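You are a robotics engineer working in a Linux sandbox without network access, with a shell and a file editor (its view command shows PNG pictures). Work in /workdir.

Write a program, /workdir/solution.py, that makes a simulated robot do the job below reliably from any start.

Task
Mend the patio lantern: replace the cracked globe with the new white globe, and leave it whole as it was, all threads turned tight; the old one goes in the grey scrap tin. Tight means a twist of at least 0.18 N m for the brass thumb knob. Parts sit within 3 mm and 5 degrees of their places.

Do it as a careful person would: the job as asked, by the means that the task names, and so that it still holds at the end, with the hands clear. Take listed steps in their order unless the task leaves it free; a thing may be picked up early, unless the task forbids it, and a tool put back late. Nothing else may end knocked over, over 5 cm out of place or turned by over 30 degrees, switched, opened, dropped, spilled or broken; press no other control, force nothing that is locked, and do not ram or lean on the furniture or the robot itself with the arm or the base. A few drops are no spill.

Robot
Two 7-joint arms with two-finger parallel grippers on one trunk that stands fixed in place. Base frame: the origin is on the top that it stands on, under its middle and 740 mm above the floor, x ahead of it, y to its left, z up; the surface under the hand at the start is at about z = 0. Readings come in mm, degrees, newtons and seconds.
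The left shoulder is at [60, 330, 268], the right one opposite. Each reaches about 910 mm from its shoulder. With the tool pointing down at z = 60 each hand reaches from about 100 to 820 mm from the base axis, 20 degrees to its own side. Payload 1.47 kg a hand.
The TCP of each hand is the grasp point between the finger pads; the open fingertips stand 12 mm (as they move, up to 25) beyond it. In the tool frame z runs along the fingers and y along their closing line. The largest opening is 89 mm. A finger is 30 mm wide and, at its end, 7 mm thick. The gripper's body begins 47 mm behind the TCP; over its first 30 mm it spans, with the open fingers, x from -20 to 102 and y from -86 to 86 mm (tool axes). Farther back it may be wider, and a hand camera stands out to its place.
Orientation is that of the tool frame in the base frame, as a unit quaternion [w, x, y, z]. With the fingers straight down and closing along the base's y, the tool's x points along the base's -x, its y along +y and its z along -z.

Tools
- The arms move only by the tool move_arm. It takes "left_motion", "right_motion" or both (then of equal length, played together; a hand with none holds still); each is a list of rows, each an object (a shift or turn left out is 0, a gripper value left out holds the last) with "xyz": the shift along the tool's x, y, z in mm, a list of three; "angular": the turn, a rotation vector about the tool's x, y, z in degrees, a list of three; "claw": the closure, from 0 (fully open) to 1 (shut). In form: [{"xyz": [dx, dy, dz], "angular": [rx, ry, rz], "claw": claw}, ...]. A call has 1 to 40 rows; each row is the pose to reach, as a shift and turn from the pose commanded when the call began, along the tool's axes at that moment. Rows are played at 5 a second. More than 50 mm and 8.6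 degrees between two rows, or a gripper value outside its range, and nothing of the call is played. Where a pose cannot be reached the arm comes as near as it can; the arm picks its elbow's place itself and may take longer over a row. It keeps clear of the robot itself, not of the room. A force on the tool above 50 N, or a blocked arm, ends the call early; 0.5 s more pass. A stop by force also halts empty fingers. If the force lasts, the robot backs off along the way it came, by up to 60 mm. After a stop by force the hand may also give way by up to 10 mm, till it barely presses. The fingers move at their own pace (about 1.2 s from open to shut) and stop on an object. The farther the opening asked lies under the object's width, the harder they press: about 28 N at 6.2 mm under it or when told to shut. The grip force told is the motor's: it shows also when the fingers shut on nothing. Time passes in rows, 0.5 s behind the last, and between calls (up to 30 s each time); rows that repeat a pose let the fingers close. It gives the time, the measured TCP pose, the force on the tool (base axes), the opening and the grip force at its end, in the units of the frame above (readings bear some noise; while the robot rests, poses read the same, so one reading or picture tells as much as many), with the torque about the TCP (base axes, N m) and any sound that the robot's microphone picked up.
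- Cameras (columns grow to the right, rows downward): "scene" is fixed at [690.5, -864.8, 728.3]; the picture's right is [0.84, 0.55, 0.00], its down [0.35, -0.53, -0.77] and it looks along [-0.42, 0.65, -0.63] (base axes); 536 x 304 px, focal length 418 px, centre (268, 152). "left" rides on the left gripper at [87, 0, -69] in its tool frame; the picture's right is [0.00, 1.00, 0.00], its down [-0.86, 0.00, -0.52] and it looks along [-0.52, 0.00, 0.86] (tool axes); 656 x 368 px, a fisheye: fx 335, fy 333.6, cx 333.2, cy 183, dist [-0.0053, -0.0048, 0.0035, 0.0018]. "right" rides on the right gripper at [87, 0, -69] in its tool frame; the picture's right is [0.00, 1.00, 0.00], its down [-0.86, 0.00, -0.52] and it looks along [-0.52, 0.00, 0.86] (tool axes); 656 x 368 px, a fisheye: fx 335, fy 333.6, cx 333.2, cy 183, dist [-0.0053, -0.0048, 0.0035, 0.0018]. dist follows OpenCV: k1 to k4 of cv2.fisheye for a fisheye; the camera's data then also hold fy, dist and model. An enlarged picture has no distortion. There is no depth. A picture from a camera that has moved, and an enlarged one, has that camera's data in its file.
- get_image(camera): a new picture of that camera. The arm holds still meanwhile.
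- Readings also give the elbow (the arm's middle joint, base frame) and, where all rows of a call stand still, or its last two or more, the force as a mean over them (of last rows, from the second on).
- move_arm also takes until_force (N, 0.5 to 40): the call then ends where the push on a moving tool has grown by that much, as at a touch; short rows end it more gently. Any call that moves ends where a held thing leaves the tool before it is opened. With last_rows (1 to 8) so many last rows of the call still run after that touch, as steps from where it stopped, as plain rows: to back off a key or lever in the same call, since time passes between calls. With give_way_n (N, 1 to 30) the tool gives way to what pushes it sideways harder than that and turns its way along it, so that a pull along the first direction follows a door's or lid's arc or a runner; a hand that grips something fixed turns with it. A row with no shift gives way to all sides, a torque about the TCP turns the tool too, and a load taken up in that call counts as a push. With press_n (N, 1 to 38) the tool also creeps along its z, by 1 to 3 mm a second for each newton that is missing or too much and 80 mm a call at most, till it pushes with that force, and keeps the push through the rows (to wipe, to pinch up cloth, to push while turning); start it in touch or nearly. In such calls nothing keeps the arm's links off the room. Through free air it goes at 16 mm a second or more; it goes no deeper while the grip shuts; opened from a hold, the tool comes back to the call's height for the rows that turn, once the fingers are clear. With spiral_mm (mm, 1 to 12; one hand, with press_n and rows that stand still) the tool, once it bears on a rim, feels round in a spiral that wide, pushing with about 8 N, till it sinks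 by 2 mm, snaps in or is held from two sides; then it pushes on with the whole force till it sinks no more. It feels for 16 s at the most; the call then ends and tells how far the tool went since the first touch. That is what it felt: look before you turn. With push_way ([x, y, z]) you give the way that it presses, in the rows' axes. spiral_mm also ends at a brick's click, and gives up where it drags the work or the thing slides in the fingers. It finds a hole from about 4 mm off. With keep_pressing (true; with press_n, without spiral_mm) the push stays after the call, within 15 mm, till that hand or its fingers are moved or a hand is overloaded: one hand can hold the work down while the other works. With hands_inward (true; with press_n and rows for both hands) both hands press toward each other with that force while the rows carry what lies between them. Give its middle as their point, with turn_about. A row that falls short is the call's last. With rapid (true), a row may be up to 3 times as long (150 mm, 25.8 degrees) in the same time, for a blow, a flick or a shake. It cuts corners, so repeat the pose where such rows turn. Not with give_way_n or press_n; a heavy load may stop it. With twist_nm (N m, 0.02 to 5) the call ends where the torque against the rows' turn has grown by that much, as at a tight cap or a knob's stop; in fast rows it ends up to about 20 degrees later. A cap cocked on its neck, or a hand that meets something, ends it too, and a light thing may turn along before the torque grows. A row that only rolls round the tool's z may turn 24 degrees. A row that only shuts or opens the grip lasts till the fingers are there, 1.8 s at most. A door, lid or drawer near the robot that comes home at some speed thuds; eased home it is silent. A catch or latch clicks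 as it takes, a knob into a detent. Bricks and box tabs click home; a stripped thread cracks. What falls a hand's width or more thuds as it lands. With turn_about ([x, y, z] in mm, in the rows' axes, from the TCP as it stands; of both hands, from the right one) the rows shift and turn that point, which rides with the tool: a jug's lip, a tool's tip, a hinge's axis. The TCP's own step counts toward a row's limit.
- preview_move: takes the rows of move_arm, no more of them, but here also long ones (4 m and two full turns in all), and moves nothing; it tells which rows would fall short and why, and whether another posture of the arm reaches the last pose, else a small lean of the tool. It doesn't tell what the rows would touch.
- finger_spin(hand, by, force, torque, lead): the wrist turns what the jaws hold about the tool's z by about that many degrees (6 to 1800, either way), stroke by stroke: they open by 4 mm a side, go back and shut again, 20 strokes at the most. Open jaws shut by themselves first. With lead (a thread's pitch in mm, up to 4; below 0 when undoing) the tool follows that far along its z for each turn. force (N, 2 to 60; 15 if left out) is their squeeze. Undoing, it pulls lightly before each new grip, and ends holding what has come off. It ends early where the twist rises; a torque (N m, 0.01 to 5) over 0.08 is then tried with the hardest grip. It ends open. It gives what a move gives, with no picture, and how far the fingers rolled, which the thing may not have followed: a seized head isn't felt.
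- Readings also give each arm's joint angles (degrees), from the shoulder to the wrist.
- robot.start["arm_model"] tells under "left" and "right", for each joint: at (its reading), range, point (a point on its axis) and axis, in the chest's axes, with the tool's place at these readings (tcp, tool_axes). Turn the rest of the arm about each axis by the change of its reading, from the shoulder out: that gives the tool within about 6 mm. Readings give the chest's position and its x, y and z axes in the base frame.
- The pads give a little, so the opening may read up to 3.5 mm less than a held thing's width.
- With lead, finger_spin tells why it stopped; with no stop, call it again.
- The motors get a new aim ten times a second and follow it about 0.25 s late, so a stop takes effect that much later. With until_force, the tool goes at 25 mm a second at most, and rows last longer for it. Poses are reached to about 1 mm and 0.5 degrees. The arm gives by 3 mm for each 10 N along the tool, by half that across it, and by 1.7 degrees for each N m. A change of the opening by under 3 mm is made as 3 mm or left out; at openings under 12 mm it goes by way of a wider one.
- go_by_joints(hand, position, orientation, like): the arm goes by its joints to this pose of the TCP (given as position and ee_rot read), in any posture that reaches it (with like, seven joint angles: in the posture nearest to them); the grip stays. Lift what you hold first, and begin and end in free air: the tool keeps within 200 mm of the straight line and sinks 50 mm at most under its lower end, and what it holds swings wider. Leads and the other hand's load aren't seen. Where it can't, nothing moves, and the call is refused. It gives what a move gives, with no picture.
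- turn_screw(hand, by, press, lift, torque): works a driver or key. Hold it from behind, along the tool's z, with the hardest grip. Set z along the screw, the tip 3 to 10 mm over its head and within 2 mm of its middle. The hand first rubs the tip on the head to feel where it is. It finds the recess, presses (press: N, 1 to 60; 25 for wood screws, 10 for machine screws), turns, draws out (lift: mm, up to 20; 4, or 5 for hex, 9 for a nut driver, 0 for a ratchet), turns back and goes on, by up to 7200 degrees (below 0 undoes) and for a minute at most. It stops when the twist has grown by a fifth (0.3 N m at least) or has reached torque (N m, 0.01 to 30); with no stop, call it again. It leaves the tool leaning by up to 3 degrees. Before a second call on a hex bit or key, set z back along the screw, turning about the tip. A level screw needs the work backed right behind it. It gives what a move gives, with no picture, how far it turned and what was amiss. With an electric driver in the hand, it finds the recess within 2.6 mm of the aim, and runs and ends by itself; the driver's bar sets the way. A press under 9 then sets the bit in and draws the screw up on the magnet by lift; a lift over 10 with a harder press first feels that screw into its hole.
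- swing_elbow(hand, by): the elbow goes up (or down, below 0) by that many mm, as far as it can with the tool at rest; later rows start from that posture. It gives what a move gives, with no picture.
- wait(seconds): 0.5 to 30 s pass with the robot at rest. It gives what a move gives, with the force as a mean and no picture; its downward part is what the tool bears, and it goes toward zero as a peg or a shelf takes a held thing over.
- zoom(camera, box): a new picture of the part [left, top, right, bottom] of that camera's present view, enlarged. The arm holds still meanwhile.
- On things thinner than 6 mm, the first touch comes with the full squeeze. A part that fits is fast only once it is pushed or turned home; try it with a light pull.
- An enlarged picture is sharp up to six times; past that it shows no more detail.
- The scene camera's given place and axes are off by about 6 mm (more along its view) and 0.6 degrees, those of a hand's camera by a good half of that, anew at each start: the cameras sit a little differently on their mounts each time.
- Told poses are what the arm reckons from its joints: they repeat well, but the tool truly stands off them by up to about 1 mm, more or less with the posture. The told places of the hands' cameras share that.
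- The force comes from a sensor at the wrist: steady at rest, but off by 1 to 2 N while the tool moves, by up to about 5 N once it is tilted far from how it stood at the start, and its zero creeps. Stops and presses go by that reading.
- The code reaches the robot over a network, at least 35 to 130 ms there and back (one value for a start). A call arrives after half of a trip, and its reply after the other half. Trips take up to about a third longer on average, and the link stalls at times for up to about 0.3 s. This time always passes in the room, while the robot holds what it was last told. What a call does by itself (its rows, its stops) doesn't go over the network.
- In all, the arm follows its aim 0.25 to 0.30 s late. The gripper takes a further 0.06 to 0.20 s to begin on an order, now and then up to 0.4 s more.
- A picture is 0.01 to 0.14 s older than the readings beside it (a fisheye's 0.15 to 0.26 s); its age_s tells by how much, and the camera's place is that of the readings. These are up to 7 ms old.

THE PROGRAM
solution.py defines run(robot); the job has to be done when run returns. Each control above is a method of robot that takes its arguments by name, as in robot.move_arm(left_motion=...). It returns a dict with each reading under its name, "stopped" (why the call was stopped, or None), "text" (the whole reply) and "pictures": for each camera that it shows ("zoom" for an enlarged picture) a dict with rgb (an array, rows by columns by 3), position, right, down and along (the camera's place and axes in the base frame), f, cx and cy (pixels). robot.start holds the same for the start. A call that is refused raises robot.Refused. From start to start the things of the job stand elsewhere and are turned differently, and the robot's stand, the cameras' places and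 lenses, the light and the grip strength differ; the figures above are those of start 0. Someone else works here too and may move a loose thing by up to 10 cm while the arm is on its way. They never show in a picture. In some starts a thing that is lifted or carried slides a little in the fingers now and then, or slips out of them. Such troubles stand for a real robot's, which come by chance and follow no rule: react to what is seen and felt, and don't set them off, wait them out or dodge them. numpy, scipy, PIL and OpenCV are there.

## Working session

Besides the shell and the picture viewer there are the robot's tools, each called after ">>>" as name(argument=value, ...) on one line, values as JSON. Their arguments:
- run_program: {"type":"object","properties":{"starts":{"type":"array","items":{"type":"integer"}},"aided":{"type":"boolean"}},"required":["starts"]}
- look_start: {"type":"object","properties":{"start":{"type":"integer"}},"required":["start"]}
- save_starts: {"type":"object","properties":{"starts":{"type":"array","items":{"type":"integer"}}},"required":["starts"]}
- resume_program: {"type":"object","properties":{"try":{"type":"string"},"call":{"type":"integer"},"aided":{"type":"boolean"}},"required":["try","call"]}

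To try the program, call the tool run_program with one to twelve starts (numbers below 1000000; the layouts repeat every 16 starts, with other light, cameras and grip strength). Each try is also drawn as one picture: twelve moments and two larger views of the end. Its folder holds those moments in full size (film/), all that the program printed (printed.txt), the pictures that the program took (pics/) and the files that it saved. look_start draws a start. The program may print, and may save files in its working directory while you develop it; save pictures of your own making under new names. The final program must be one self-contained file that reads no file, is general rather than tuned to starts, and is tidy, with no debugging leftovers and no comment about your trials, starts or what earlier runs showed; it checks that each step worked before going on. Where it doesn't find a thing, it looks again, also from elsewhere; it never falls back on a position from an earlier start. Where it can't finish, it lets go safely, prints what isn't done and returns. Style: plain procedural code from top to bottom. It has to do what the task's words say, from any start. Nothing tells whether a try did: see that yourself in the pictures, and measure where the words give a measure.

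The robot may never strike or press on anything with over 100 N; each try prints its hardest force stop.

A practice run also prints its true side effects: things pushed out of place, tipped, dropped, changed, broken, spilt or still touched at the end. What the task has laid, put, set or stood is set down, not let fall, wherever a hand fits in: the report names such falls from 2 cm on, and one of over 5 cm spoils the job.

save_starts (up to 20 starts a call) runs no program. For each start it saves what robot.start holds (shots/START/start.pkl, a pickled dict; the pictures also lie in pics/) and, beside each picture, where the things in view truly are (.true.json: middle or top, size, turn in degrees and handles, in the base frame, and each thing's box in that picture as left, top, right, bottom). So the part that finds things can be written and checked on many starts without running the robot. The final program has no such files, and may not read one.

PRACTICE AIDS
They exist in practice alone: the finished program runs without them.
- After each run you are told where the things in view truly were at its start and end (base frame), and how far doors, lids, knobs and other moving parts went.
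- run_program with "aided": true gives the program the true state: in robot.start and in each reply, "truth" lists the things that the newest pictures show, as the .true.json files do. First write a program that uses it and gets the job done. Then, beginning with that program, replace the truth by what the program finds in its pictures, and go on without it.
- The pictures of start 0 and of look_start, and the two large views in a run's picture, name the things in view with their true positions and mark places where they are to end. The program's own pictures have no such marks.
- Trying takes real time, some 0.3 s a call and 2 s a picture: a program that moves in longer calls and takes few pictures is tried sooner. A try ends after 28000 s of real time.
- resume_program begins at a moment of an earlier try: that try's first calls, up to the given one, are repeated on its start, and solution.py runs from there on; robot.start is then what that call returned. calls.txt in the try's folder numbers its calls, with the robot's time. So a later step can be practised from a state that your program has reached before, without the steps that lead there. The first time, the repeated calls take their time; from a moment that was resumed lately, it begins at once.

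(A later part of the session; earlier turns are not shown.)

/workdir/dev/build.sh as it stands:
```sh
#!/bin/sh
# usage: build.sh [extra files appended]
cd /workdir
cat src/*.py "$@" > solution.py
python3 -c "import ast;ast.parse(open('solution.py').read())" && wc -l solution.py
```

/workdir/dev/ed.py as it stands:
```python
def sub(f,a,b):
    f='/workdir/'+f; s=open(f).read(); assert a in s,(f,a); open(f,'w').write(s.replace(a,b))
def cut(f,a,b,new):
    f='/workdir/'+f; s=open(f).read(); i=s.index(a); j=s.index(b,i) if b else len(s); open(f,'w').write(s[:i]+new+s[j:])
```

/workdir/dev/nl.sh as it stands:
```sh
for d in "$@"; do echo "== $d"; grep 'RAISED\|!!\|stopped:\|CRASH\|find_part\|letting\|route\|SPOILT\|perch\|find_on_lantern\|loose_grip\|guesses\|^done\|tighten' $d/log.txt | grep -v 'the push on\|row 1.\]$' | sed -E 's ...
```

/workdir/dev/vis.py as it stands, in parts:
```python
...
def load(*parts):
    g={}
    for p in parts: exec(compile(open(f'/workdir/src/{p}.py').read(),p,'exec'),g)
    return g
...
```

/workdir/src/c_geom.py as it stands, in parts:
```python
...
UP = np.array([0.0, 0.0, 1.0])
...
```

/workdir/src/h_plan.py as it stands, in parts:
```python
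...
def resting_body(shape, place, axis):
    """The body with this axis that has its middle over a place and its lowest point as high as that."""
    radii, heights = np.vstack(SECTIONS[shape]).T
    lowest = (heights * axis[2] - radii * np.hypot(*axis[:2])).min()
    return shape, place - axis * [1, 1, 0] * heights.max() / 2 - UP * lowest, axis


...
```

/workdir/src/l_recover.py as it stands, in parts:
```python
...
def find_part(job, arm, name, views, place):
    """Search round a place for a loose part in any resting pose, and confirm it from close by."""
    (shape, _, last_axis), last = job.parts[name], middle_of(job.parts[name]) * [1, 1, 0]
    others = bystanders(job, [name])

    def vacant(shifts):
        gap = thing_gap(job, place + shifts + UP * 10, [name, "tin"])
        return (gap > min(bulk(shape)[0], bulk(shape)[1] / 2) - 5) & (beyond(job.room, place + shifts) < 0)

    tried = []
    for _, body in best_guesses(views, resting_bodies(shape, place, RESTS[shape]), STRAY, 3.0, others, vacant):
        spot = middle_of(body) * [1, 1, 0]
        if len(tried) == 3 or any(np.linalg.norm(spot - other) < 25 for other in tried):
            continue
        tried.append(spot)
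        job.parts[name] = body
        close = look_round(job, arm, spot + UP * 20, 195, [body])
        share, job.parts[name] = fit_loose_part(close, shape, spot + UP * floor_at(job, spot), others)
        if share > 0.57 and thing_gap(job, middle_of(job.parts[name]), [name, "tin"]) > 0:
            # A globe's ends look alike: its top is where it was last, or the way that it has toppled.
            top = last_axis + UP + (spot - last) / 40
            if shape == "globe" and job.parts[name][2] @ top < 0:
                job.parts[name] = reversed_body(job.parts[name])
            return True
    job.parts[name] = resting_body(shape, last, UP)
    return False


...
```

```bash
cd /workdir; W=150 sh dev/nl.sh runs/053_start{4,11,14,7} | grep -v 'find_on_lantern\|guesses' ; W=150 sh dev/nl.sh runs/053_start{2,9} | grep -v 'find_on_lantern\|guesses\|find_part False' | head -70
```

```text
== runs/053_start4
SPOILT knob way 35 dist 65 tilt 85 base off [0 -0] -107.0
#184 find_part True sh0.81 [-0 0 0] knob err[-1 -0 1] tilt 86.0/85
#184 loose_grip knob left square cost 27 [526 -44 29] tilt 51 roll -0.00
#184 loose_grip knob left askew cost 33 [528 -46 28] tilt 55 roll 0.00
#184 loose_grip knob right square cost 5 [525 -42 27] tilt 61 roll -0.00
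#184 loose_grip knob right askew cost 17 [528 -46 30] tilt -20 roll -0.00
SPOILT over knob [554 -120] -107.0
SPOILT knob way 63 dist 64 tilt 85 base off [1 -0] -107.0
#239 find_part True sh0.86 [-0 0 0] knob err[-0 -0 1] tilt 85.0/85
#239 loose_grip knob left askew cost 26 [546 -44 28] tilt 55 roll 0.00
#239 loose_grip knob right askew cost 18 [546 -43 30] tilt -20 roll 0.00
#266 find_part True sh0.85 [-1 0 0] knob err[-0 0 1] tilt 85.4/85
#266 loose_grip knob left askew cost 23 [507 38 28] tilt 55 roll 0.00
#266 loose_grip knob right square cost 2 [496 27 31] tilt -30 roll 0.00
#266 loose_grip knob right askew cost 12 [508 27 29] tilt -5 roll 0.00
#275 lower RAISED Mishap('the knob slipped out', 'knob')
#290 find_part True sh0.93 [-1 -0 0] knob err[-0 -0 1] tilt 85.0/85
#290 loose_grip knob left square cost 35 [486 -11 28] tilt 55 roll -0.00
#290 loose_grip knob left askew cost 24 [505 0 28] tilt 55 roll 0.00
#290 loose_grip knob right square cost 7 [495 -11 30] tilt 15 roll -0.00
#290 loose_grip knob right askew cost 12 [502 -9 28] tilt -5 roll 0.00
#315 find_part True sh0.92 [-0 0 0] knob err[-0 -0 1] tilt 85.3/85
#315 loose_grip knob left square cost 38 [507 37 30] tilt 20 roll -0.00
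#315 loose_grip knob left askew cost 26 [512 44 30] tilt 40 roll 0.00
#315 loose_grip knob right square cost 2 [505 38 31] tilt -30 roll 0.00
#315 loose_grip knob right askew cost 12 [516 35 28] tilt -5 roll 0.00
SPOILT over knob [554 -120] -107.0
SPOILT knob way 56 dist 65 tilt 85 base off [0 -0] -107.0
#370 find_part True sh0.84 [0 -0 0] knob err[-0 0 1] tilt 85.2/85
#370 loose_grip knob right square cost 21 [559 -196 30] tilt -40 roll 0.00
#370 loose_grip knob right askew cost 17 [554 -197 30] tilt -20 roll 0.00
#396 find_part True sh0.83 [0 -0 0] knob err[-1 0 1] tilt 85.0/85
#396 loose_grip knob left askew cost 30 [532 -250 30] tilt 40 roll 0.00
#396 loose_grip knob right square cost 1 [543 -259 31] tilt -30 roll 0.00
#396 loose_grip knob right askew cost 12 [533 -252 28] tilt 10 roll 0.00
SPOILT over knob [554 -120] -107.0
SPOILT guard way 80 dist 92 tilt 90 base off [0 -0] -107.0
#477 find_part True sh0.62 [-1 0 -0] guard err[-0 -0 0] tilt 90.3/90
#477 loose_grip guard left square cost 23 [517 -14 42] tilt 20 roll 0.50
#477 loose_grip guard left askew cost 18 [553 -16 36] tilt 55 roll 0.00
#477 loose_grip guard right square cost 4 [509 -17 36] tilt 55 roll 0.26
#477 loose_grip guard right askew cost 12 [551 -23 42] tilt -20 roll 0.00
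SPOILT over guard [554 -120] -107.0
SPOILT new globe way -34 dist 81 tilt 90 base off [0 -0] -107.0
#535 find_part True sh0.91 [-0 1 -0] new globe err[-0 0 1] tilt 90.6/90
#535 loose_grip new globe right askew cost 13 [631 -156 36] tilt -20 roll 0.00
#562 find_part True sh0.92 [-0 0 -0] new globe err[-0 0 0] tilt 90.2/90
#562 loose_grip new globe right square cost 10 [588 -223 38] tilt -5 roll -0.00
#562 loose_grip new globe right askew cost 12 [609 -237 37] tilt -5 roll 0.00
#588 find_part True sh0.87 [-0 0 -0] new globe err[-1 0 0] tilt 90.7/90
#588 loose_grip new globe left square cost 16 [402 -225 36] tilt 21 roll -0.00
#588 loose_grip new globe left askew cost 23 [410 -241 31] tilt 25 roll 0.00
#588 loose_grip new globe right square cost 2 [399 -218 30] tilt 56 roll -0.00
#588 loose_grip new globe right askew cost 12 [418 -252 36] tilt -5 roll 0.00
   perch views 4 share 0.89 foot [-7 -1 43] lean 0
SPOILT over new globe [546 -120] -110.0
#786 tighten True 0.23
done
== runs/053_start11
SPOILT knob way -31 dist 65 tilt 85 base off [-1 1] 49.0
#179 find_part True sh0.74 [1 0 0] knob err[-0 -0 0] tilt 86.7/85
#179 loose_grip knob left square cost 29 [319 112 27] tilt 62 roll -0.00
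#179 loose_grip knob left askew cost 27 [314 115 28] tilt 55 roll 0.00
#179 loose_grip knob right square cost 8 [315 112 30] tilt -37 roll 0.00
#179 loose_grip knob right askew cost 18 [315 115 30] tilt -20 roll 0.00
SPOILT over knob [238 105] 49.0
SPOILT knob way 58 dist 65 tilt 85 base off [-1 1] 49.0
#231 find_part True sh0.70 [0 0 0] knob err[0 -1 0] tilt 86.3/85
#231 loose_grip knob left square cost 18 [312 137 28] tilt 56 roll -0.00
#231 loose_grip knob left askew cost 29 [311 131 28] tilt 55 roll 0.00
#231 loose_grip knob right square cost 9 [309 135 30] tilt -36 roll 0.00
#231 loose_grip knob right askew cost 18 [310 134 30] tilt -20 roll 0.00
#238 take_loose RAISED Mishap('the knob slipped out', 'knob')
#253 find_part True sh0.78 [0 0 0] knob err[0 -1 -1] tilt 84.1/85
#253 loose_grip knob left square cost 16 [316 133 28] tilt 54 roll -0.00
#253 loose_grip knob left askew cost 32 [309 128 28] tilt 55 roll 0.00
#253 loose_grip knob right square cost 6 [311 130 31] tilt -29 roll 0.00
#253 loose_grip knob right askew cost 18 [306 128 30] tilt -20 roll 0.00
SPOILT over knob [238 105] 49.0
SPOILT knob way -36 dist 66 tilt 85 base off [-1 1] 49.0
#312 find_part True sh0.80 [0 -0 0] knob err[0 -0 0] tilt 85.6/85
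#312 loose_grip knob right square cost 6 [308 57 27] tilt 61 roll -0.00
#312 loose_grip knob right askew cost 16 [305 61 30] tilt -20 roll 0.00
SPOILT over knob [238 105] 49.0
#362 lower RAISED Mishap('the guard slipped out', 'guard')
#377 find_part True sh0.82 [-0 0 1] guard err[0 -0 -1] tilt 0.0/0
#391 route RAISED NoWay('there is no clear way for the arm')
SPOILT over guard [238 105] 49.0
SPOILT new globe way 21 dist 81 tilt 90 base off [-2 1] 49.0
#431 find_part True sh0.81 [0 -0 0] new globe err[1 -1 0] tilt 89.4/90
#431 loose_grip new globe right square cost 2 [323 19 31] tilt 54 roll -0.00
#431 loose_grip new globe right askew cost 13 [300 44 35] tilt -20 roll 0.00
SPOILT over new globe [237 105] 49.0
#488 grasp RAISED Mishap('the fingers missed the guard', 'guard')
#503 find_part True sh0.62 [0 -0 0] guard err[1 -1 -0] tilt 90.0/90
#503 loose_grip guard left askew cost 28 [364 177 37] tilt 55 roll 0.00
#503 loose_grip guard right square cost 3 [385 144 40] tilt -35 roll 0.26
#503 loose_grip guard right askew cost 12 [358 167 43] tilt 10 roll -0.00
#660 tighten True 0.23
done
== runs/053_start14
#141 travel RAISED Mishap('the knob slipped out', 'knob')
#159 find_part True sh0.98 [-0 -0 1] knob err[0 1 -0] tilt 0.0/0
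SPOILT over knob [541 215] 94.0
SPOILT knob way -46 dist 65 tilt 85 base off [-1 -1] 94.0
#198 find_part True sh0.90 [0 1 0] knob err[-0 0 0] tilt 86.4/85
#198 loose_grip knob left square cost 8 [531 297 27] tilt 61 roll -0.00
#198 loose_grip knob left askew cost 17 [527 292 30] tilt -20 roll -0.00
SPOILT over knob [541 215] 94.0
SPOILT knob way 84 dist 65 tilt 90 base off [-0 -0] 94.0
#255 find_part True sh0.86 [-0 1 0] knob err[0 0 -0] tilt 89.8/90
#255 loose_grip knob left askew cost 18 [600 266 30] tilt -20 roll 0.00
#282 find_part True sh0.91 [-0 0 0] knob err[0 0 0] tilt 85.8/85
#282 loose_grip knob left square cost 7 [636 141 30] tilt -4 roll -0.00
#282 loose_grip knob left askew cost 12 [637 139 28] tilt -5 roll 0.00
#282 loose_grip knob right square cost 33 [632 137 34] tilt -9 roll -0.26
#282 loose_grip knob right askew cost 20 [634 132 28] tilt 55 roll 0.00
#307 find_part True sh0.95 [-0 -0 0] knob err[0 0 1] tilt 85.0/85
#307 loose_grip knob left square cost 2 [600 79 31] tilt -30 roll 0.00
#307 loose_grip knob left askew cost 12 [610 85 28] tilt -5 roll 0.00
#307 loose_grip knob right square cost 26 [600 79 31] tilt 30 roll -0.00
#307 loose_grip knob right askew cost 21 [607 78 29] tilt 55 roll 0.00
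SPOILT over knob [541 215] 94.0
SPOILT guard way -27 dist 85 tilt 90 base off [-0 -0] 94.0
#392 find_part True sh0.75 [0 1 0] guard err[0 1 -0] tilt 89.8/90
#392 loose_grip guard left square cost 2 [575 334 40] tilt -35 roll 0.00
#392 loose_grip guard left askew cost 12 [569 302 42] tilt -20 roll 0.00
#401 travel RAISED Mishap('the guard slipped out', 'guard')
#417 find_part True sh0.89 [-0 0 1] guard err[0 1 -0] tilt 0.1/0
SPOILT over guard [541 215] 94.0
#430 travel RAISED Mishap('the new globe slipped out', 'new globe')
#444 find_part True sh0.85 [0 0 -0] new globe err[0 1 -0] tilt 90.3/90
#444 loose_grip new globe left square cost 9 [626 108 30] tilt 55 roll -0.00
#444 loose_grip new globe left askew cost 12 [604 77 36] tilt -5 roll 0.00
SPOILT over new globe [541 215] 94.0
#645 tighten True 0.23
done
== runs/053_start7
SPOILT knob way 64 dist 66 tilt 85 base off [-1 -0] 50.0
#173 find_part True sh0.76 [-0 -1 0] knob err[1 0 -1] tilt 83.2/85
#173 loose_grip knob left square cost 14 [401 186 31] tilt -33 roll 0.00
#173 loose_grip knob left askew cost 17 [401 193 30] tilt -20 roll 0.00
SPOILT over knob [438 253] 50.0
SPOILT knob way 84 dist 63 tilt 85 base off [-0 -0] 50.0
#229 find_part True sh0.91 [-0 1 0] knob err[1 0 1] tilt 84.8/85
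#229 loose_grip knob left askew cost 17 [512 272 30] tilt -20 roll 0.00
#237 travel RAISED Mishap('the knob slipped out', 'knob')
#252 find_part True sh0.83 [0 -0 1] knob err[0 0 -1] tilt 0.0/0
SPOILT over knob [438 253] 50.0
#262 travel RAISED Mishap('the knob slipped out', 'knob')
#279 find_part True sh0.91 [0 -0 1] knob err[1 0 -0] tilt 0.0/0
SPOILT over knob [438 253] 50.0
SPOILT guard way 29 dist 93 tilt 90 base off [-3 -1] 49.0
#346 find_part True sh0.69 [0 0 0] guard err[1 0 0] tilt 89.6/90
#346 loose_grip guard left square cost 1 [553 307 41] tilt -35 roll 0.00
#346 loose_grip guard left askew cost 12 [530 283 42] tilt -20 roll 0.00
#352 take_loose RAISED Mishap('the guard slipped out', 'guard')
#367 find_part True sh0.70 [0 0 0] guard err[0 0 -0] tilt 89.7/90
#367 loose_grip guard left square cost 1 [583 269 40] tilt -35 roll 0.00
#367 loose_grip guard left askew cost 12 [557 249 41] tilt -20 roll 0.00
SPOILT over guard [436 252] 49.0
SPOILT new globe way -73 dist 77 tilt 90 base off [-1 -0] 49.0
#423 find_part True sh0.89 [0 -0 0] new globe err[0 0 0] tilt 89.8/90
#423 loose_grip new globe left square cost 7 [532 274 33] tilt -40 roll 0.00
#423 loose_grip new globe left askew cost 15 [508 303 30] tilt 55 roll 0.00
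#423 loose_grip new globe right square cost 37 [528 269 43] tilt -35 roll -0.50
#431 travel RAISED Mishap('the new globe slipped out', 'new globe')
#458 find_part False sh0.20 [0 0 1] new globe err[-22 -189 13] tilt 0.0/90
#484 find_part False sh0.20 [0 0 1] new globe err[-22 -189 13] tilt 0.0/90
#496 find_part True sh0.78 [-0 0 0] new globe err[1 0 0] tilt 90.0/90
#496 loose_grip new globe left square cost 12 [482 346 35] tilt 55 roll 0.26
#496 loose_grip new globe left askew cost 12 [514 324 36] tilt -20 roll 0.00
#515 set_down RAISED Mishap('the new globe is not where it was', 'new globe', 'new globe')
#529 find_part True sh1.04 [-0 0 1] new globe err[-11 21 -4] tilt 0.1/161
SPOILT over new globe [436 252] 49.0
#549 hover_over RAISED Mishap('the new globe is not where it was', 'new globe', 'new globe')
#563 find_part True sh1.05 [-0 0 1] new globe err[1 0 -0] tilt 0.0/180
#728 tighten True 0.23
done
== runs/053_start2
SPOILT knob way 38 dist 65 tilt 85 base off [-3 2] 80.0
#177 find_part True sh0.87 [-0 -1 0] knob err[1 -1 1] tilt 85.0/85
#177 loose_grip knob left square cost 5 [457 199 27] tilt 60 roll -0.00
#177 loose_grip knob left askew cost 17 [456 203 30] tilt -20 roll 0.00
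#177 loose_grip knob right square cost 19 [457 200 29] tilt 50 roll -0.00
SPOILT over knob [469 282] 80.0
SPOILT knob way -27 dist 66 tilt 85 base off [-2 0] 80.0
#238 find_part True sh0.87 [0 0 0] knob err[1 -0 1] tilt 84.7/85
#238 loose_grip knob left square cost 5 [529 333 30] tilt -35 roll 0.00
#238 loose_grip knob left askew cost 16 [529 334 30] tilt -20 roll 0.00
SPOILT over knob [469 282] 80.0
SPOILT knob way 38 dist 64 tilt 85 base off [-1 0] 80.0
#293 find_part True sh0.81 [-0 -0 0] knob err[1 -0 0] tilt 82.8/85
#293 loose_grip knob left square cost 6 [436 207 26] tilt 63 roll -0.00
#293 loose_grip knob left askew cost 18 [436 212 30] tilt -20 roll 0.00
SPOILT over knob [469 282] 80.0
   !! 363 664 ['heard: thud, thud']
SPOILT guard way -61 dist 587 tilt 180 base off [-0 0] 80.0
#1246 find_again RAISED Failure('could not find the guard again')
stopped: could not find the guard again. Not done: take off the guard; put the cracked globe in the tin; put on the new globe; put on the guard; put o
== runs/053_start9
#149 travel RAISED Mishap('the knob slipped out', 'knob')
#166 find_part True sh0.87 [0 -0 1] knob err[0 -0 -0] tilt 0.0/180
#166 loose_grip knob left square cost 11 [595 -214 30] tilt 45 roll 0.00
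#166 loose_grip knob left askew cost 22 [598 -217 28] tilt 55 roll 0.00
#166 loose_grip knob right square cost 0 [599 -221 29] tilt -15 roll -0.00
#166 loose_grip knob right askew cost 14 [600 -221 30] tilt -20 roll 0.00
SPOILT over knob [567 -305] -62.0
SPOILT knob way 84 dist 63 tilt 90 base off [-0 0] -62.0
#216 find_part True sh0.82 [0 -0 0] knob err[0 -0 -1] tilt 89.4/90
#216 loose_grip knob right askew cost 19 [616 -257 30] tilt -20 roll 0.00
#242 find_part True sh0.90 [0 -0 0] knob err[-0 -0 -1] tilt 89.4/90
#242 loose_grip knob left askew cost 19 [631 -198 28] tilt 55 roll 0.00
#242 loose_grip knob right square cost 10 [636 -204 32] tilt 1 roll 0.26
#242 loose_grip knob right askew cost 12 [632 -205 27] tilt -5 roll 0.00
#267 find_part True sh0.85 [0 -0 0] knob err[-0 -0 -2] tilt 89.1/90
#267 loose_grip knob left askew cost 23 [656 -154 30] tilt 40 roll 0.00
#267 loose_grip knob right square cost 6 [663 -167 30] tilt -34 roll 0.00
#267 loose_grip knob right askew cost 12 [658 -157 27] tilt -5 roll 0.00
SPOILT over knob [566 -306] -63.0
SPOILT knob way 30 dist 72 tilt 85 base off [-0 0] -63.0
#321 find_part True sh0.79 [-0 0 0] knob err[0 -1 0] tilt 86.4/85
#321 loose_grip knob left askew cost 21 [563 -222 28] tilt 55 roll 0.00
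#321 loose_grip knob right askew cost 15 [563 -229 30] tilt -20 roll 0.00
#347 find_part True sh0.82 [-1 -0 0] knob err[0 -0 0] tilt 85.3/85
#347 loose_grip knob left square cost 22 [518 -182 30] tilt -40 roll 0.00
#347 loose_grip knob left askew cost 21 [534 -169 28] tilt 55 roll 0.00
#347 loose_grip knob right square cost 7 [526 -182 29] tilt 10 roll -0.00
#347 loose_grip knob right askew cost 12 [529 -181 28] tilt 10 roll 0.00
#372 find_part True sh0.83 [-0 0 0] knob err[0 -1 -1] tilt 84.8/85
#372 loose_grip knob left square cost 27 [554 -128 31] tilt 30 roll -0.00
#372 loose_grip knob left askew cost 23 [562 -131 30] tilt 40 roll 0.00
#372 loose_grip knob right square cost 3 [554 -128 31] tilt -30 roll 0.00
#372 loose_grip knob right askew cost 12 [564 -134 27] tilt -5 roll 0.00
SPOILT over knob [566 -306] -63.0
   !! 433 869 ['heard: thud, thud']
SPOILT guard way -70 dist 242 tilt 90 base off [-0 0] -63.0
#1255 find_again RAISED Failure('could not find the guard again')
stopped: could not find the guard again. Not done: take off the guard; put the cracked globe in the tin; put on the new globe; put on the guard; put o
```

```bash
cd /workdir; grep -n -A14 '^#535 find_part' runs/053_start4/log.txt | cut -c1-200; echo; grep -B12 -A2 'thud, thud' runs/053_start2/log.txt | cut -c1-170;  grep -B8 -A2 'thud, thud' runs/053_start9/log.txt | cut -c1-170; cat dev/calls.py
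```

```text
#336 t610 lay_aside hood DONE
#338 t614 measure True s0.86 [-1.0 -1.0] base err[0.5 -0.3 0.0] guard err[0.6 -0.6 -0.5]
#341 t618 settle [0.3 -1.1 0.3]
#342 t621 grasp guard p[468.7 281.6 126.2] F[0.0 0.1 0.4] T-0.02 w0 op57.6
#345 t629 measure_grip grip[-0.4 -0.2 81.9] guard err[0.1 -1.2 0.1] tilt 0.9/1
#348 t636 lower guard 0.5/0.0 p[488.5 35.5 82.4] F[0.4 -0.4 0.6] T0.00 w-0 op57.6
#351 t638 measure True s0.90 [-0.5 -0.5] guard err[0.1 -0.7 -0.5]
#351 t638 put_down True tilt -0 w-0
#351 t638 lay_aside guard DONE
#356 t649 grasp guard p[476.6 30.9 75.4] F[0.3 -0.1 0.0] T0.00 w61 op57.6
#359 t656 measure_grip grip[-54.3 0.6 54.7] guard err[0.1 -0.9 -1.1] tilt 88.1/90
#362 t663 lower guard 26.2/28.0 p[461.2 443.7 40.1] F[0.0 -0.5 0.8] T-0.03 w27 op57.6
   !! 363 664.3 ['heard: thud, thud']
SPOILT guard way -61 dist 587.2 tilt 180 base off [-0.5 0.3] 80.0
trying again: laid on purpose
#419 t842 measure True s0.93 [-2.0 -0.5] guard err[0.2 -0.6 -0.5]
#419 t842 put_down True tilt -1 w-0
#419 t842 lay_aside guard DONE
#421 t847 go_by_joints off [0.0 0.6 0.1] like [0.5] drift 61
#422 t848 go_by_joints off [-0.2 0.1 -0.4] like [0.4] drift 19
#426 t854 grasp guard p[623.4 -171.4 75.8] F[0.2 0.3 0.4] T-0.03 w-61 op57.6
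#429 t862 measure_grip grip[-53.6 -0.4 53.1] guard err[-0.8 -1.3 -0.3] tilt 89.3/90
#432 t868 lower guard 26.2/28.4 p[612.6 -457.1 38.8] F[0.6 -0.4 1.2] T-0.04 w-117 op57.6
   !! 433 869.3 ['heard: thud, thud']
SPOILT guard way -70 dist 242.0 tilt 90 base off [-0.6 0.5] -63.0
trying again: laid on purpose
import pickle,sys,numpy as np
from scipy.spatial.transform import Rotation as Rot
L=pickle.load(open(sys.argv[1]+'/calls.pkl','rb')); a,b=float(sys.argv[2]),float(sys.argv[3])
for c in L:
    r=c['r']
    if not a<=r['t']<=b: continue
    T={t['name']:t for t in r.get('truth',[])}; h='right'
    q=r[h+'_ee_rot']; R=Rot.from_quat([q[1],q[2],q[3],q[0]]).as_matrix()
    print(r['t'],len(c['args'].get(h+'_motion',[])),c['args'].get('press_n',''),r[h+'_position'],'yaw%.0f'%np.degrees(np.arctan2(R[1,0],R[0,0])),r[h+'_wrist_force'],r[h+'_wrist_torque'][2],r[h+'_opening'],[(int(T[n]['yaw']),int(T[n]['centre'][2])) for n in ('lantern base','lantern hood','brass thumb knob') if n in T])
```

```bash
cd /workdir; sed -n '/^#423 find_part/,/^#563/p' runs/053_start7/log.txt | cut -c1-190
```

```text
(no output)
```

```bash
cd /workdir; sed -n '/^#535 .*find_part/,/^#588 .*find_part/p' runs/053_start4/log.txt | cut -c1-190 | grep -v guesses; echo; sed -n '/^#496 .*find_part/,/^#563/p' runs/053_start7/log.txt | cut -c1-190| grep -v guesses; python3 - <<'EOF'
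import pickle,numpy as np
L=pickle.load(open('/workdir/runs/053_start4/calls.pkl','rb'))
last=None
for i,c in enumerate(L):
    if 500<i<640:
        T={t['name']:t for t in c['r'].get('truth',[]) or []}
        b=T.get('lantern base')
        if b and b['centre']!=last: print(i+1,c['call'],c['r'].get('t'),b['centre'],b['yaw'],c['r'].get('right_position'),c['r'].get('right_opening')); last=b['centre']
EOF
```

```text
#535 t1114 find_part True sh0.91 [-0.2 1.0 -0.0] new globe err[-0.1 0.1 1.1] tilt 90.6/90
#535 t1114 find_again new globe DONE
#535 t1114 loose_grip new globe right askew cost 13.0 [631.5 -156.5 36.2] tilt -20 roll 0.00
#540 t1138 settle [-0.5 -0.2 -0.0]
   !! 541 1139.1 ['stopped in row 1 (right hand): the held thing left the tool; the commanded pose is now the measured one']
#541 t1139 grasp new globe p[631.7 -156.6 36.6] F[0.1 -0.1 0.7] T0.00 w-62 op42.9
#543 t1144 edge_away p[653.9 -195.6 70.9] F[-0.1 0.0 -0.2] T-0.01 w-58 op42.9 knob[536.0 -252.0 10.0] y-135.0 base[546.0 -120.0] y-110.0
#545 t1145 measure_grip grip[31.0 10.7 18.6] new globe err[1.1 7.9 -6.2] tilt 90.4/95
#548 t1151 lower new globe 18.9/22.9 p[610.6 -237.9 46.9] F[0.0 0.1 0.1] T0.01 w-44 op42.9
#550 t1154 put_down False tilt -20 w-44
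#562 t1184 find_part True sh0.92 [-0.8 0.6 -0.0] new globe err[-0.9 0.2 0.1] tilt 90.2/90
#562 t1184 find_again new globe DONE
#562 t1184 loose_grip new globe right square cost 10.8 [588.7 -223.3 38.0] tilt -5 roll -0.00
#562 t1184 loose_grip new globe right askew cost 12.0 [609.4 -237.1 37.1] tilt -5 roll 0.00
#567 t1206 settle [-0.7 0.2 -0.2]
#568 t1208 grasp new globe p[588.5 -223.2 38.3] F[-0.3 -0.1 2.5] T-0.01 w-46 op42.9
#569 t1210 edge_away p[587.8 -223.8 72.5] F[0.0 0.2 -0.3] T0.00 w-46 op42.9 knob[536.0 -252.0 10.0] y-135.0 base[546.0 -120.0] y-110.0
#571 t1214 measure_grip grip[60.7 0.5 11.7] new globe err[-1.2 0.3 0.5] tilt 89.6/91
#574 t1220 lower new globe 21.9/22.3 p[405.6 -230.7 38.9] F[0.0 0.3 0.6] T0.00 w-79 op42.9
#576 t1222 put_down False tilt -5 w-79
#588 t1252 find_part True sh0.87 [-0.5 0.9 -0.0] new globe err[-1.0 0.2 0.4] tilt 90.7/90

#496 t1134 find_part True sh0.78 [-0.8 0.6 0.0] new globe err[1.0 0.0 0.1] tilt 90.0/90
#496 t1134 find_again new globe DONE
#496 t1134 loose_grip new globe left square cost 12.1 [482.1 346.0 35.0] tilt 55 roll 0.26
#496 t1134 loose_grip new globe left askew cost 12.3 [514.6 324.6 36.2] tilt -20 roll 0.00
#501 t1164 settle [-0.5 0.1 0.6]
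#502 t1166 grasp new globe p[482.4 345.6 35.1] F[-0.1 0.0 0.1] T0.02 w-39 op44.0
#504 t1171 edge_away p[509.6 392.1 69.3] F[0.0 0.0 -0.4] T0.01 w-45 op44.0 knob[557.0 198.0 10.0] y-124.0 base[436.0 252.0] y49.0
#506 t1176 go_by_joints off [-0.2 0.4 0.5] like [2.9] drift 59
#507 t1177 go_by_joints off [0.1 0.2 -0.2] like [1.7] drift 16
#509 t1181 measure_grip grip[24.8 -0.2 78.9] new globe err[-0.7 1.6 -6.7] tilt 6.4/167
#512 t1187 lower new globe -1.4/0.0 p[506.3 104.4 74.3] F[0.2 -0.4 0.7] T0.00 w-28 op44.0
#515 t1190 measure False s0.28 [2.5 -6.5] new globe err[-0.7 2.7 -5.0]
#515 t1190 set_down RAISED Mishap('the new globe is not where it was', 'new globe', 'new globe')
trying again: the new globe is not where it was
#529 t1223 find_part True sh1.04 [-0.0 0.0 1.0] new globe err[-11.9 21.8 -4.8] tilt 0.1/161
#529 t1223 find_again new globe DONE
#531 t1237 measure True s0.83 [0.5 -1.0] base err[1.5 0.1 0.0] old globe err[1.5 0.5 0.0]
#531 t1237 find_on_lantern old globe True z44.0 old globe err[1.5 0.5 0.0] tilt 0.0/0
#531 t1237 find_again old globe DONE
SPOILT over new globe [436.0 252.0] 49.0
#533 t1242 go_by_joints off [-0.1 0.4 0.3] like [0.2] drift 2
#534 t1242 measure True s0.91 [-1.0 0.5] base err[1.2 0.1 0.0] old globe err[1.4 0.4 0.0]
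#537 t1248 grasp old globe p[432.8 259.0 117.3] F[-0.2 0.0 0.2] T0.01 w-46 op42.8
#540 t1260 find_tin True s0.92 [800.9 -20.1 0.0]
#541 t1260 measure_grip grip[-29.9 -0.3 67.0] old globe err[363.5 -274.2 0.5] tilt 0.4/0
#544 t1266 lower old globe 4.6/4.0 p[793.4 -18.8 77.6] F[0.1 0.0 1.1] T0.00 w-0 op42.8
#547 t1268 measure True s0.93 [1.0 -0.5] old globe err[364.7 -273.9 -40.0]
#547 t1268 discard_globe  DONE
#549 t1273 measure False s0.23 [-7.0 14.0] new globe err[79.1 34.8 0.2]
#549 t1273 hover_over RAISED Mishap('the new globe is not where it was', 'new globe', 'new globe')
trying again: the new globe is not where it was
#563 t1309 find_part True sh1.05 [-0.0 0.0 1.0] new globe err[1.1 0.4 -0.1] tilt 0.0/180
502 move_arm 1037.0 [554.0, -120.0, 74.0] -107.0 [667.7, -237.6, 108.5] 44.5
541 move_arm 1139.1 [546.0, -120.0, 74.0] -110.0 [631.7, -156.6, 36.6] 42.9
```

```bash
cd /workdir; cat > /tmp/e3.py <<'EOF'
exec(open('/workdir/dev/ed.py').read())
sub('src/l_recover.py','top = last_axis + UP + (spot - last) / 40','top = 4 * last_axis + UP + (spot - last) / 40')
sub('src/l_recover.py','job.parts[name] = resting_body(shape, last, UP)','job.parts[name] = resting_body(shape, last, last_axis)')
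EOF
python3 /tmp/e3.py; sh dev/build.sh dev/trace.py dev/x_slip.py dev/wrap.py
```

```text
2052 solution.py
```

>>> run_program(starts=[2101,2106,2108,2111,2112,2115], aided=true)

```text
start 2101: the program ran to its end; ended at 961 s after 359 calls; force stops 0; side effects: none; picture: runs/054_start2101/film.png
truly, at the start (base frame, mm): lantern base middle [314.0, -326.0, 74.0], turned 177.0 degrees; new white globe middle [375.0, -169.0, 35.0], turned -166.0 degrees; wire guard middle [314.0, -326.0, 82.0], turned 177.0 degrees; lantern hood middle [314.0, -326.0, 131.0], turned 177.0 degrees; brass thumb knob middle [314.0, -326.0, 151.0], turned 177.0 degrees; cracked globe middle [314.0, -326.0, 79.0], turned 177.0 degrees; lantern scrap top [370.0, 250.0, 4.0], turned -90.0 degrees; lantern leaflet middle [589.0, -54.0, 133.0], turned -96.0 degrees
truly, at the end (base frame, mm): lantern base middle [308.0, -329.0, 74.0], turned 176.0 degrees; new white globe middle [375.0, -169.0, 35.0], turned -166.0 degrees; wire guard middle [313.0, -313.0, 121.0], turned 174.0 degrees; lantern hood middle [391.0, -58.0, 11.0], turned -158.0 degrees; brass thumb knob middle [271.0, -155.0, 10.0], turned 5.0 degrees; cracked globe middle [311.0, -323.0, 82.0], turned 176.0 degrees; lantern scrap top [370.0, 250.0, 4.0], turned -90.0 degrees

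start 2106: the program ran to its end; ended at 893 s after 465 calls; force stops 0; side effects: lantern knob on the floor; picture: runs/054_start2106/film.png
truly, at the start (base frame, mm): lantern base middle [627.0, -292.0, 74.0], turned -74.0 degrees; new white globe middle [669.0, 117.0, 35.0], turned 164.0 degrees; wire guard middle [627.0, -292.0, 82.0], turned -74.0 degrees; lantern hood middle [627.0, -292.0, 131.0], turned -74.0 degrees; brass thumb knob middle [627.0, -292.0, 151.0], turned -74.0 degrees; cracked globe middle [627.0, -292.0, 79.0], turned -74.0 degrees; lantern scrap top [300.0, 20.0, 4.0], turned 0.0 degrees; grey scrap tin middle [300.0, 20.0, 15.0], turned 0.0 degrees; lantern leaflet middle [420.0, 357.0, 133.0], turned -5.0 degrees
truly, at the end (base frame, mm): lantern base middle [629.0, -293.0, 74.0], turned -69.0 degrees; new white globe middle [629.0, -293.0, 79.0], turned 124.0 degrees; wire guard middle [629.0, -294.0, 82.0], turned -90.0 degrees; lantern hood middle [629.0, -292.0, 131.0], turned -40.0 degrees; brass thumb knob middle [668.0, 441.0, -727.0], turned -109.0 degrees; cracked globe middle [301.0, 23.0, 39.0], turned -17.0 degrees; lantern scrap top [300.0, 20.0, 4.0], turned 0.0 degrees

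start 2108: the program ran to its end; ended at 931 s after 367 calls; force stops 0; side effects: none; picture: runs/054_start2108/film.png
truly, at the start (base frame, mm): lantern base middle [283.0, -207.0, 74.0], turned -145.0 degrees; new white globe middle [39.0, 97.0, 35.0], turned -170.0 degrees; wire guard middle [283.0, -207.0, 82.0], turned -145.0 degrees; lantern hood middle [283.0, -207.0, 131.0], turned -145.0 degrees; brass thumb knob middle [283.0, -207.0, 151.0], turned -145.0 degrees; cracked globe middle [283.0, -207.0, 79.0], turned -145.0 degrees; lantern scrap top [370.0, 350.0, 4.0], turned -90.0 degrees; lantern leaflet middle [585.0, 64.0, 133.0], turned -94.0 degrees
truly, at the end (base frame, mm): lantern base middle [246.0, -183.0, 74.0], turned -141.0 degrees; new white globe middle [39.0, 97.0, 35.0], turned -170.0 degrees; wire guard middle [247.0, -181.0, 82.0], turned -139.0 degrees; lantern hood middle [369.0, -108.0, 11.0], turned -171.0 degrees; brass thumb knob middle [272.0, -85.0, 10.0], turned 1.0 degrees; cracked globe middle [247.0, -183.0, 79.0], turned -141.0 degrees; lantern scrap top [370.0, 350.0, 4.0], turned -90.0 degrees

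start 2111: the program ran to its end; ended at 1404 s after 695 calls; force stops 0; side effects: none; picture: runs/054_start2111/film.png
truly, at the start (base frame, mm): lantern base middle [737.0, -170.0, 74.0], turned -124.0 degrees; new white globe middle [615.0, -108.0, 35.0], turned 54.0 degrees; wire guard middle [737.0, -170.0, 82.0], turned -124.0 degrees; lantern hood middle [737.0, -170.0, 131.0], turned -124.0 degrees; brass thumb knob middle [737.0, -170.0, 151.0], turned -124.0 degrees; cracked globe middle [737.0, -170.0, 79.0], turned -124.0 degrees; lantern scrap top [300.0, 20.0, 4.0], turned 0.0 degrees; lantern leaflet middle [530.0, 279.0, 133.0], turned -20.0 degrees; grey scrap tin middle [300.0, 20.0, 15.0], turned 0.0 degrees
truly, at the end (base frame, mm): lantern base middle [739.0, -170.0, 74.0], turned -119.0 degrees; new white globe middle [740.0, -170.0, 79.0], turned 40.0 degrees; wire guard middle [741.0, -170.0, 82.0], turned -113.0 degrees; lantern hood middle [740.0, -169.0, 131.0], turned -106.0 degrees; brass thumb knob middle [739.0, -170.0, 151.0], turned -13.0 degrees; cracked globe middle [299.0, 20.0, 39.0], turned -77.0 degrees; lantern scrap top [300.0, 20.0, 4.0], turned 0.0 degrees

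start 2112: the program ran to its end; ended at 1038 s after 558 calls; force stops 0; side effects: none; picture: runs/054_start2112/film.png
truly, at the start (base frame, mm): lantern base middle [411.0, -463.0, 74.0], turned -177.0 degrees; new white globe middle [497.0, -229.0, 35.0], turned -18.0 degrees; wire guard middle [411.0, -463.0, 82.0], turned -177.0 degrees; lantern hood middle [411.0, -463.0, 131.0], turned -177.0 degrees; brass thumb knob middle [411.0, -463.0, 151.0], turned -177.0 degrees; cracked globe middle [411.0, -463.0, 79.0], turned -177.0 degrees; lantern scrap top [226.0, 14.0, 4.0], turned -45.0 degrees; grey scrap tin middle [226.0, 14.0, 15.0], turned -45.0 degrees; lantern leaflet middle [583.0, -19.0, 133.0], turned -31.0 degrees
truly, at the end (base frame, mm): lantern base middle [406.0, -459.0, 74.0], turned 178.0 degrees; new white globe middle [406.0, -458.0, 79.0], turned -98.0 degrees; wire guard middle [407.0, -459.0, 82.0], turned -179.0 degrees; lantern hood middle [407.0, -459.0, 131.0], turned -149.0 degrees; brass thumb knob middle [406.0, -459.0, 151.0], turned -24.0 degrees; cracked globe middle [229.0, 16.0, 39.0], turned -98.0 degrees; lantern scrap top [226.0, 14.0, 4.0], turned -45.0 degrees

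start 2115: the program ran to its end; ended at 965 s after 532 calls; force stops 0; side effects: none; picture: runs/054_start2115/film.png
truly, at the start (base frame, mm): lantern base middle [172.0, -136.0, 74.0], turned -130.0 degrees; new white globe middle [408.0, -148.0, 35.0], turned -77.0 degrees; wire guard middle [172.0, -136.0, 82.0], turned -130.0 degrees; lantern hood middle [172.0, -136.0, 131.0], turned -130.0 degrees; brass thumb knob middle [172.0, -136.0, 151.0], turned -130.0 degrees; cracked globe middle [172.0, -136.0, 79.0], turned -130.0 degrees; lantern scrap top [370.0, 250.0, 4.0], turned -90.0 degrees; lantern leaflet middle [591.0, -60.0, 133.0], turned -94.0 degrees; grey scrap tin middle [370.0, 250.0, 15.0], turned -90.0 degrees
truly, at the end (base frame, mm): lantern base middle [174.0, -130.0, 74.0], turned -123.0 degrees; new white globe middle [174.0, -130.0, 79.0], turned -95.0 degrees; wire guard middle [174.0, -131.0, 82.0], turned 120.0 degrees; lantern hood middle [175.0, -130.0, 131.0], turned 100.0 degrees; brass thumb knob middle [174.0, -130.0, 151.0], turned -30.0 degrees; cracked globe middle [371.0, 252.0, 39.0], turned -69.0 degrees; lantern scrap top [370.0, 250.0, 4.0], turned -90.0 degrees
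```

```bash
cd /workdir; W=150 sh dev/nl.sh runs/054_start{2101,2108} | grep -v 'guesses' | tail -n 90; W=150 sh dev/nl.sh runs/054_start2106 | grep -v guesses | tail -12
```

```text
== runs/054_start2101
SPOILT hood off off 4 tilt 5.0
#162 pick RAISED Mishap('the hood slipped out', 'hood')
   perch views 4 share 0.87 foot [-0 0 143] lean 36
#176 find_on_lantern hood True z143 hood err[-0 -0 -0] tilt 35.8/36
#176 loose_grip hood left square cost 25 [308 -308 171] tilt 11 roll 0.56
#176 loose_grip hood right square cost 0 [308 -308 171] tilt -36 roll 0.00
#194 find_on_lantern guard True z44 guard err[0 -0 -0] tilt 0.0/0
SPOILT guard off off 3 tilt 3.2
#205 pick RAISED Mishap('the guard slipped out', 'guard')
   perch views 4 share 0.27 foot [1 10 46] lean 8
#219 find_on_lantern guard False z170 guard err[-4 -11 87] tilt 3.3/17
#250 find_part False sh0.16 [-0 0 1] guard err[-4 -11 -81] tilt 3.3/17
#274 find_part False sh0.23 [-0 0 1] guard err[-4 -11 -81] tilt 3.3/17
#298 find_part False sh0.13 [-0 0 1] guard err[-4 -11 -81] tilt 3.3/17
#326 find_part False sh0.18 [-0 0 1] guard err[-4 -11 -81] tilt 3.3/17
#356 find_part False sh0.18 [-0 0 1] guard err[-4 -11 -81] tilt 3.3/17
#356 find_again RAISED Failure('dev: search cut short')
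stopped: dev: search cut short. Not done: take off the guard; put the cracked globe in the tin; put on the new globe; put on the guard; put on the hoo
== runs/054_start2108
SPOILT hood off off 3 tilt 4.6
#146 pick RAISED Mishap('the hood slipped out', 'hood')
   perch views 4 share 0.88 foot [-0 -0 143] lean 34
#157 find_on_lantern hood True z143 hood err[0 0 0] tilt 33.8/34
#157 loose_grip hood right square cost 0 [291 -224 172] tilt 34 roll -0.00
#184 find_on_lantern guard True z44 guard err[-0 0 -0] tilt 0.0/0
#191 lift RAISED Mishap('the guard slipped out', 'guard')
   perch views 4 share 0.21 foot [-15 13 46] lean 10
#203 find_on_lantern guard False z74 guard err[36 -25 29] tilt 0.1/0
#245 find_part False sh0.19 [-0 -0 1] guard err[36 -25 -44] tilt 0.1/0
#269 find_part False sh0.28 [-0 -0 1] guard err[36 -25 -44] tilt 0.1/0
#294 find_part False sh0.21 [-0 -0 1] guard err[36 -25 -44] tilt 0.1/0
#322 find_part False sh0.26 [-0 -0 1] guard err[36 -25 -44] tilt 0.1/0
#363 find_part False sh0.17 [-0 -0 1] guard err[36 -25 -44] tilt 0.1/0
#363 find_again RAISED Failure('dev: search cut short')
stopped: dev: search cut short. Not done: take off the guard; put the cracked globe in the tin; put on the new globe; put on the guard; put on the hoo
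   !! 345 593 ['heard: thud']
   !! 346 594 ['heard: thud']
#347 stack RAISED Mishap('the knob slipped out', 'knob')
   perch views 4 share 0.45 foot [8 0 145] lean 3
#358 find_on_lantern knob False z170 knob err[-33 -734 907] tilt 3.2/88
#370 find_part False sh0.19 [0 0 1] knob err[-33 -734 737] tilt 3.2/88
#388 find_part False sh0.83 [0 0 1] knob err[-33 -734 737] tilt 3.2/88
#412 find_part False sh0.35 [0 0 1] knob err[-33 -734 737] tilt 3.2/88
#436 find_part False sh0.44 [0 0 1] knob err[-33 -734 737] tilt 3.2/88
#462 find_part False sh0.98 [0 0 1] knob err[-33 -734 737] tilt 3.2/88
#462 find_again RAISED Failure('dev: search cut short')
stopped: dev: search cut short. Not done: tighten the knob
```

```bash
cd /workdir; sed -n '/^#157 .*loose_grip/,/^#203/p' runs/054_start2108/log.txt | cut -c1-210 | grep -v guesses; cat > dev/bt.py <<'EOF'
import pickle,sys,numpy as np
L=pickle.load(open(sys.argv[1]+'/calls.pkl','rb')); a,b=int(sys.argv[2]),int(sys.argv[3]); h=sys.argv[4]
for i,c in enumerate(L):
    if a<=i+1<=b:
        r=c['r']; T={t['name']:t for t in r.get('truth',[]) or []}
        print(i+1,c['call'][:4],len(c['args'].get(h+'_motion',[])),c['args'].get('until_force',''),r.get('t'),r.get(h+'_position'),r.get(h+'_opening'),r.get(h+'_wrist_force'),[[int(x) for x in T[n]['centre']] for n in sys.argv[5:] if n in T])
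EOF
python3 dev/bt.py runs/054_start2108 183 194 right 'lantern base' 'wire guard'
```

```text
#157 t224 loose_grip hood right square cost 0.8 [291.2 -224.3 172.9] tilt 34 roll -0.00
#159 t250 go_by_joints off [0.0 0.0 -0.4] like [0.2] drift 0
#161 t252 go_by_joints off [0.2 0.2 -0.1] like [0.4] drift 2
#164 t256 go_by_joints off [0.2 -0.2 0.1] like [0.8] drift 3
#167 t259 go_by_joints off [-0.4 -0.1 -0.1] like [0.6] drift 2
#172 t267 grasp hood p[291.4 -224.3 173.0] F[-0.1 0.3 -0.1] T0.02 w92 op30.8
#174 t272 edge_away p[313.9 -263.8 207.3] F[0.0 0.0 -0.8] T-0.01 w102 op30.8 knob[272.0 -85.0 10.0] y1.0 base[283.0 -207.0] y-143.0
#176 t276 measure_grip grip[-1.7 -0.3 40.9] hood err[-0.4 0.5 1.1] tilt 3.0/3
#179 t281 lower hood 1.0/0.0 p[368.8 -108.2 41.9] F[0.2 0.0 0.7] T0.00 w45 op30.4
#182 t284 measure True s0.97 [1.0 -0.5] hood err[0.0 -0.4 -0.5]
#182 t284 put_down True tilt 3 w45
#184 t287 measure True s0.88 [0.5 -1.0] base err[0.3 0.1 0.0] guard err[-0.2 0.1 -0.5]
#184 t287 find_on_lantern guard True z44.0 guard err[-0.2 0.1 -0.5] tilt 0.0/0
#184 t287 find_again guard DONE
#184 t287 lay_aside hood DONE
#186 t290 measure True s0.91 [-1.0 0.5] base err[-0.5 0.2 0.0] guard err[-0.9 0.2 -0.5]
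#190 t297 grasp guard p[281.7 -206.8 126.7] F[-0.3 0.2 0.3] T0.00 w-0 op57.2
   !! 191 298.6 ['stopped in row 7 (right hand): the held thing left the tool; the commanded pose is now the measured one']
#191 t299 lift RAISED Mishap('the guard slipped out', 'guard')
trying again: the guard slipped out
#193 t302 edge_away p[243.2 -183.5 159.2] F[-0.1 0.0 -7.9] T0.00 w-10 op7.7 knob[272.0 -85.0 10.0] y1.0 base[243.0 -184.0] y-142.0
#202 t318 go_by_joints off [0.3 0.3 0.2] like [0.1] drift 0
   perch views 4 share 0.21 foot [-15.7 13.7 46.1] lean 10
#203 t318 find_on_lantern guard False z74.4 guard err[36.1 -25.5 29.9] tilt 0.1/0
183 move 15  287.4 [281.8, -207.3, 229.7] 88.9 [-0.1, -0.2, 0.1] [[283, -207, 74], [283, -207, 82]]
184 zoom 0  None None None None [[283, -207, 74], [283, -207, 82]]
185 move 4  289.8 [281.6, -207.3, 173.3] 84.7 [-0.3, -0.2, 0.5] [[283, -207, 74], [283, -207, 82]]
186 zoom 0  None None None None [[283, -207, 74], [283, -207, 82]]
187 move 8 5 292.5 [281.7, -207.3, 137.5] 84.7 [0.0, -0.1, 0.5] [[283, -207, 74], [283, -207, 82]]
188 move 3  293.6 [281.1, -207.3, 125.6] 84.7 [-0.1, -0.3, 0.1] [[283, -207, 74], [283, -207, 82]]
189 move 3  294.8 [281.7, -206.8, 126.6] 84.7 [-0.1, -0.2, 0.3] [[283, -207, 74], [283, -207, 82]]
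190 move 1  296.7 [281.7, -206.8, 126.7] 57.2 [-0.4, 0.0, 0.6] [[283, -207, 74], [282, -206, 82]]
191 move 23 6 298.6 [282.8, -206.7, 157.1] 25.5 [-0.4, 0.2, 0.4] [[283, -207, 74], [282, -205, 82]]
192 move 8 6 299.8 [281.5, -206.7, 160.0] 7.7 [-0.2, -0.3, -7.3] [[282, -207, 77], [281, -205, 85]]
193 move 9 8 302.2 [243.2, -183.5, 159.2] 7.7 [-0.2, -0.2, -7.6] [[243, -184, 76], [243, -182, 84]]
194 move 6  304.0 [243.0, -184.0, 194.2] 7.7 [-0.2, -0.4, -7.9] [[243, -184, 111], [243, -182, 119]]
```

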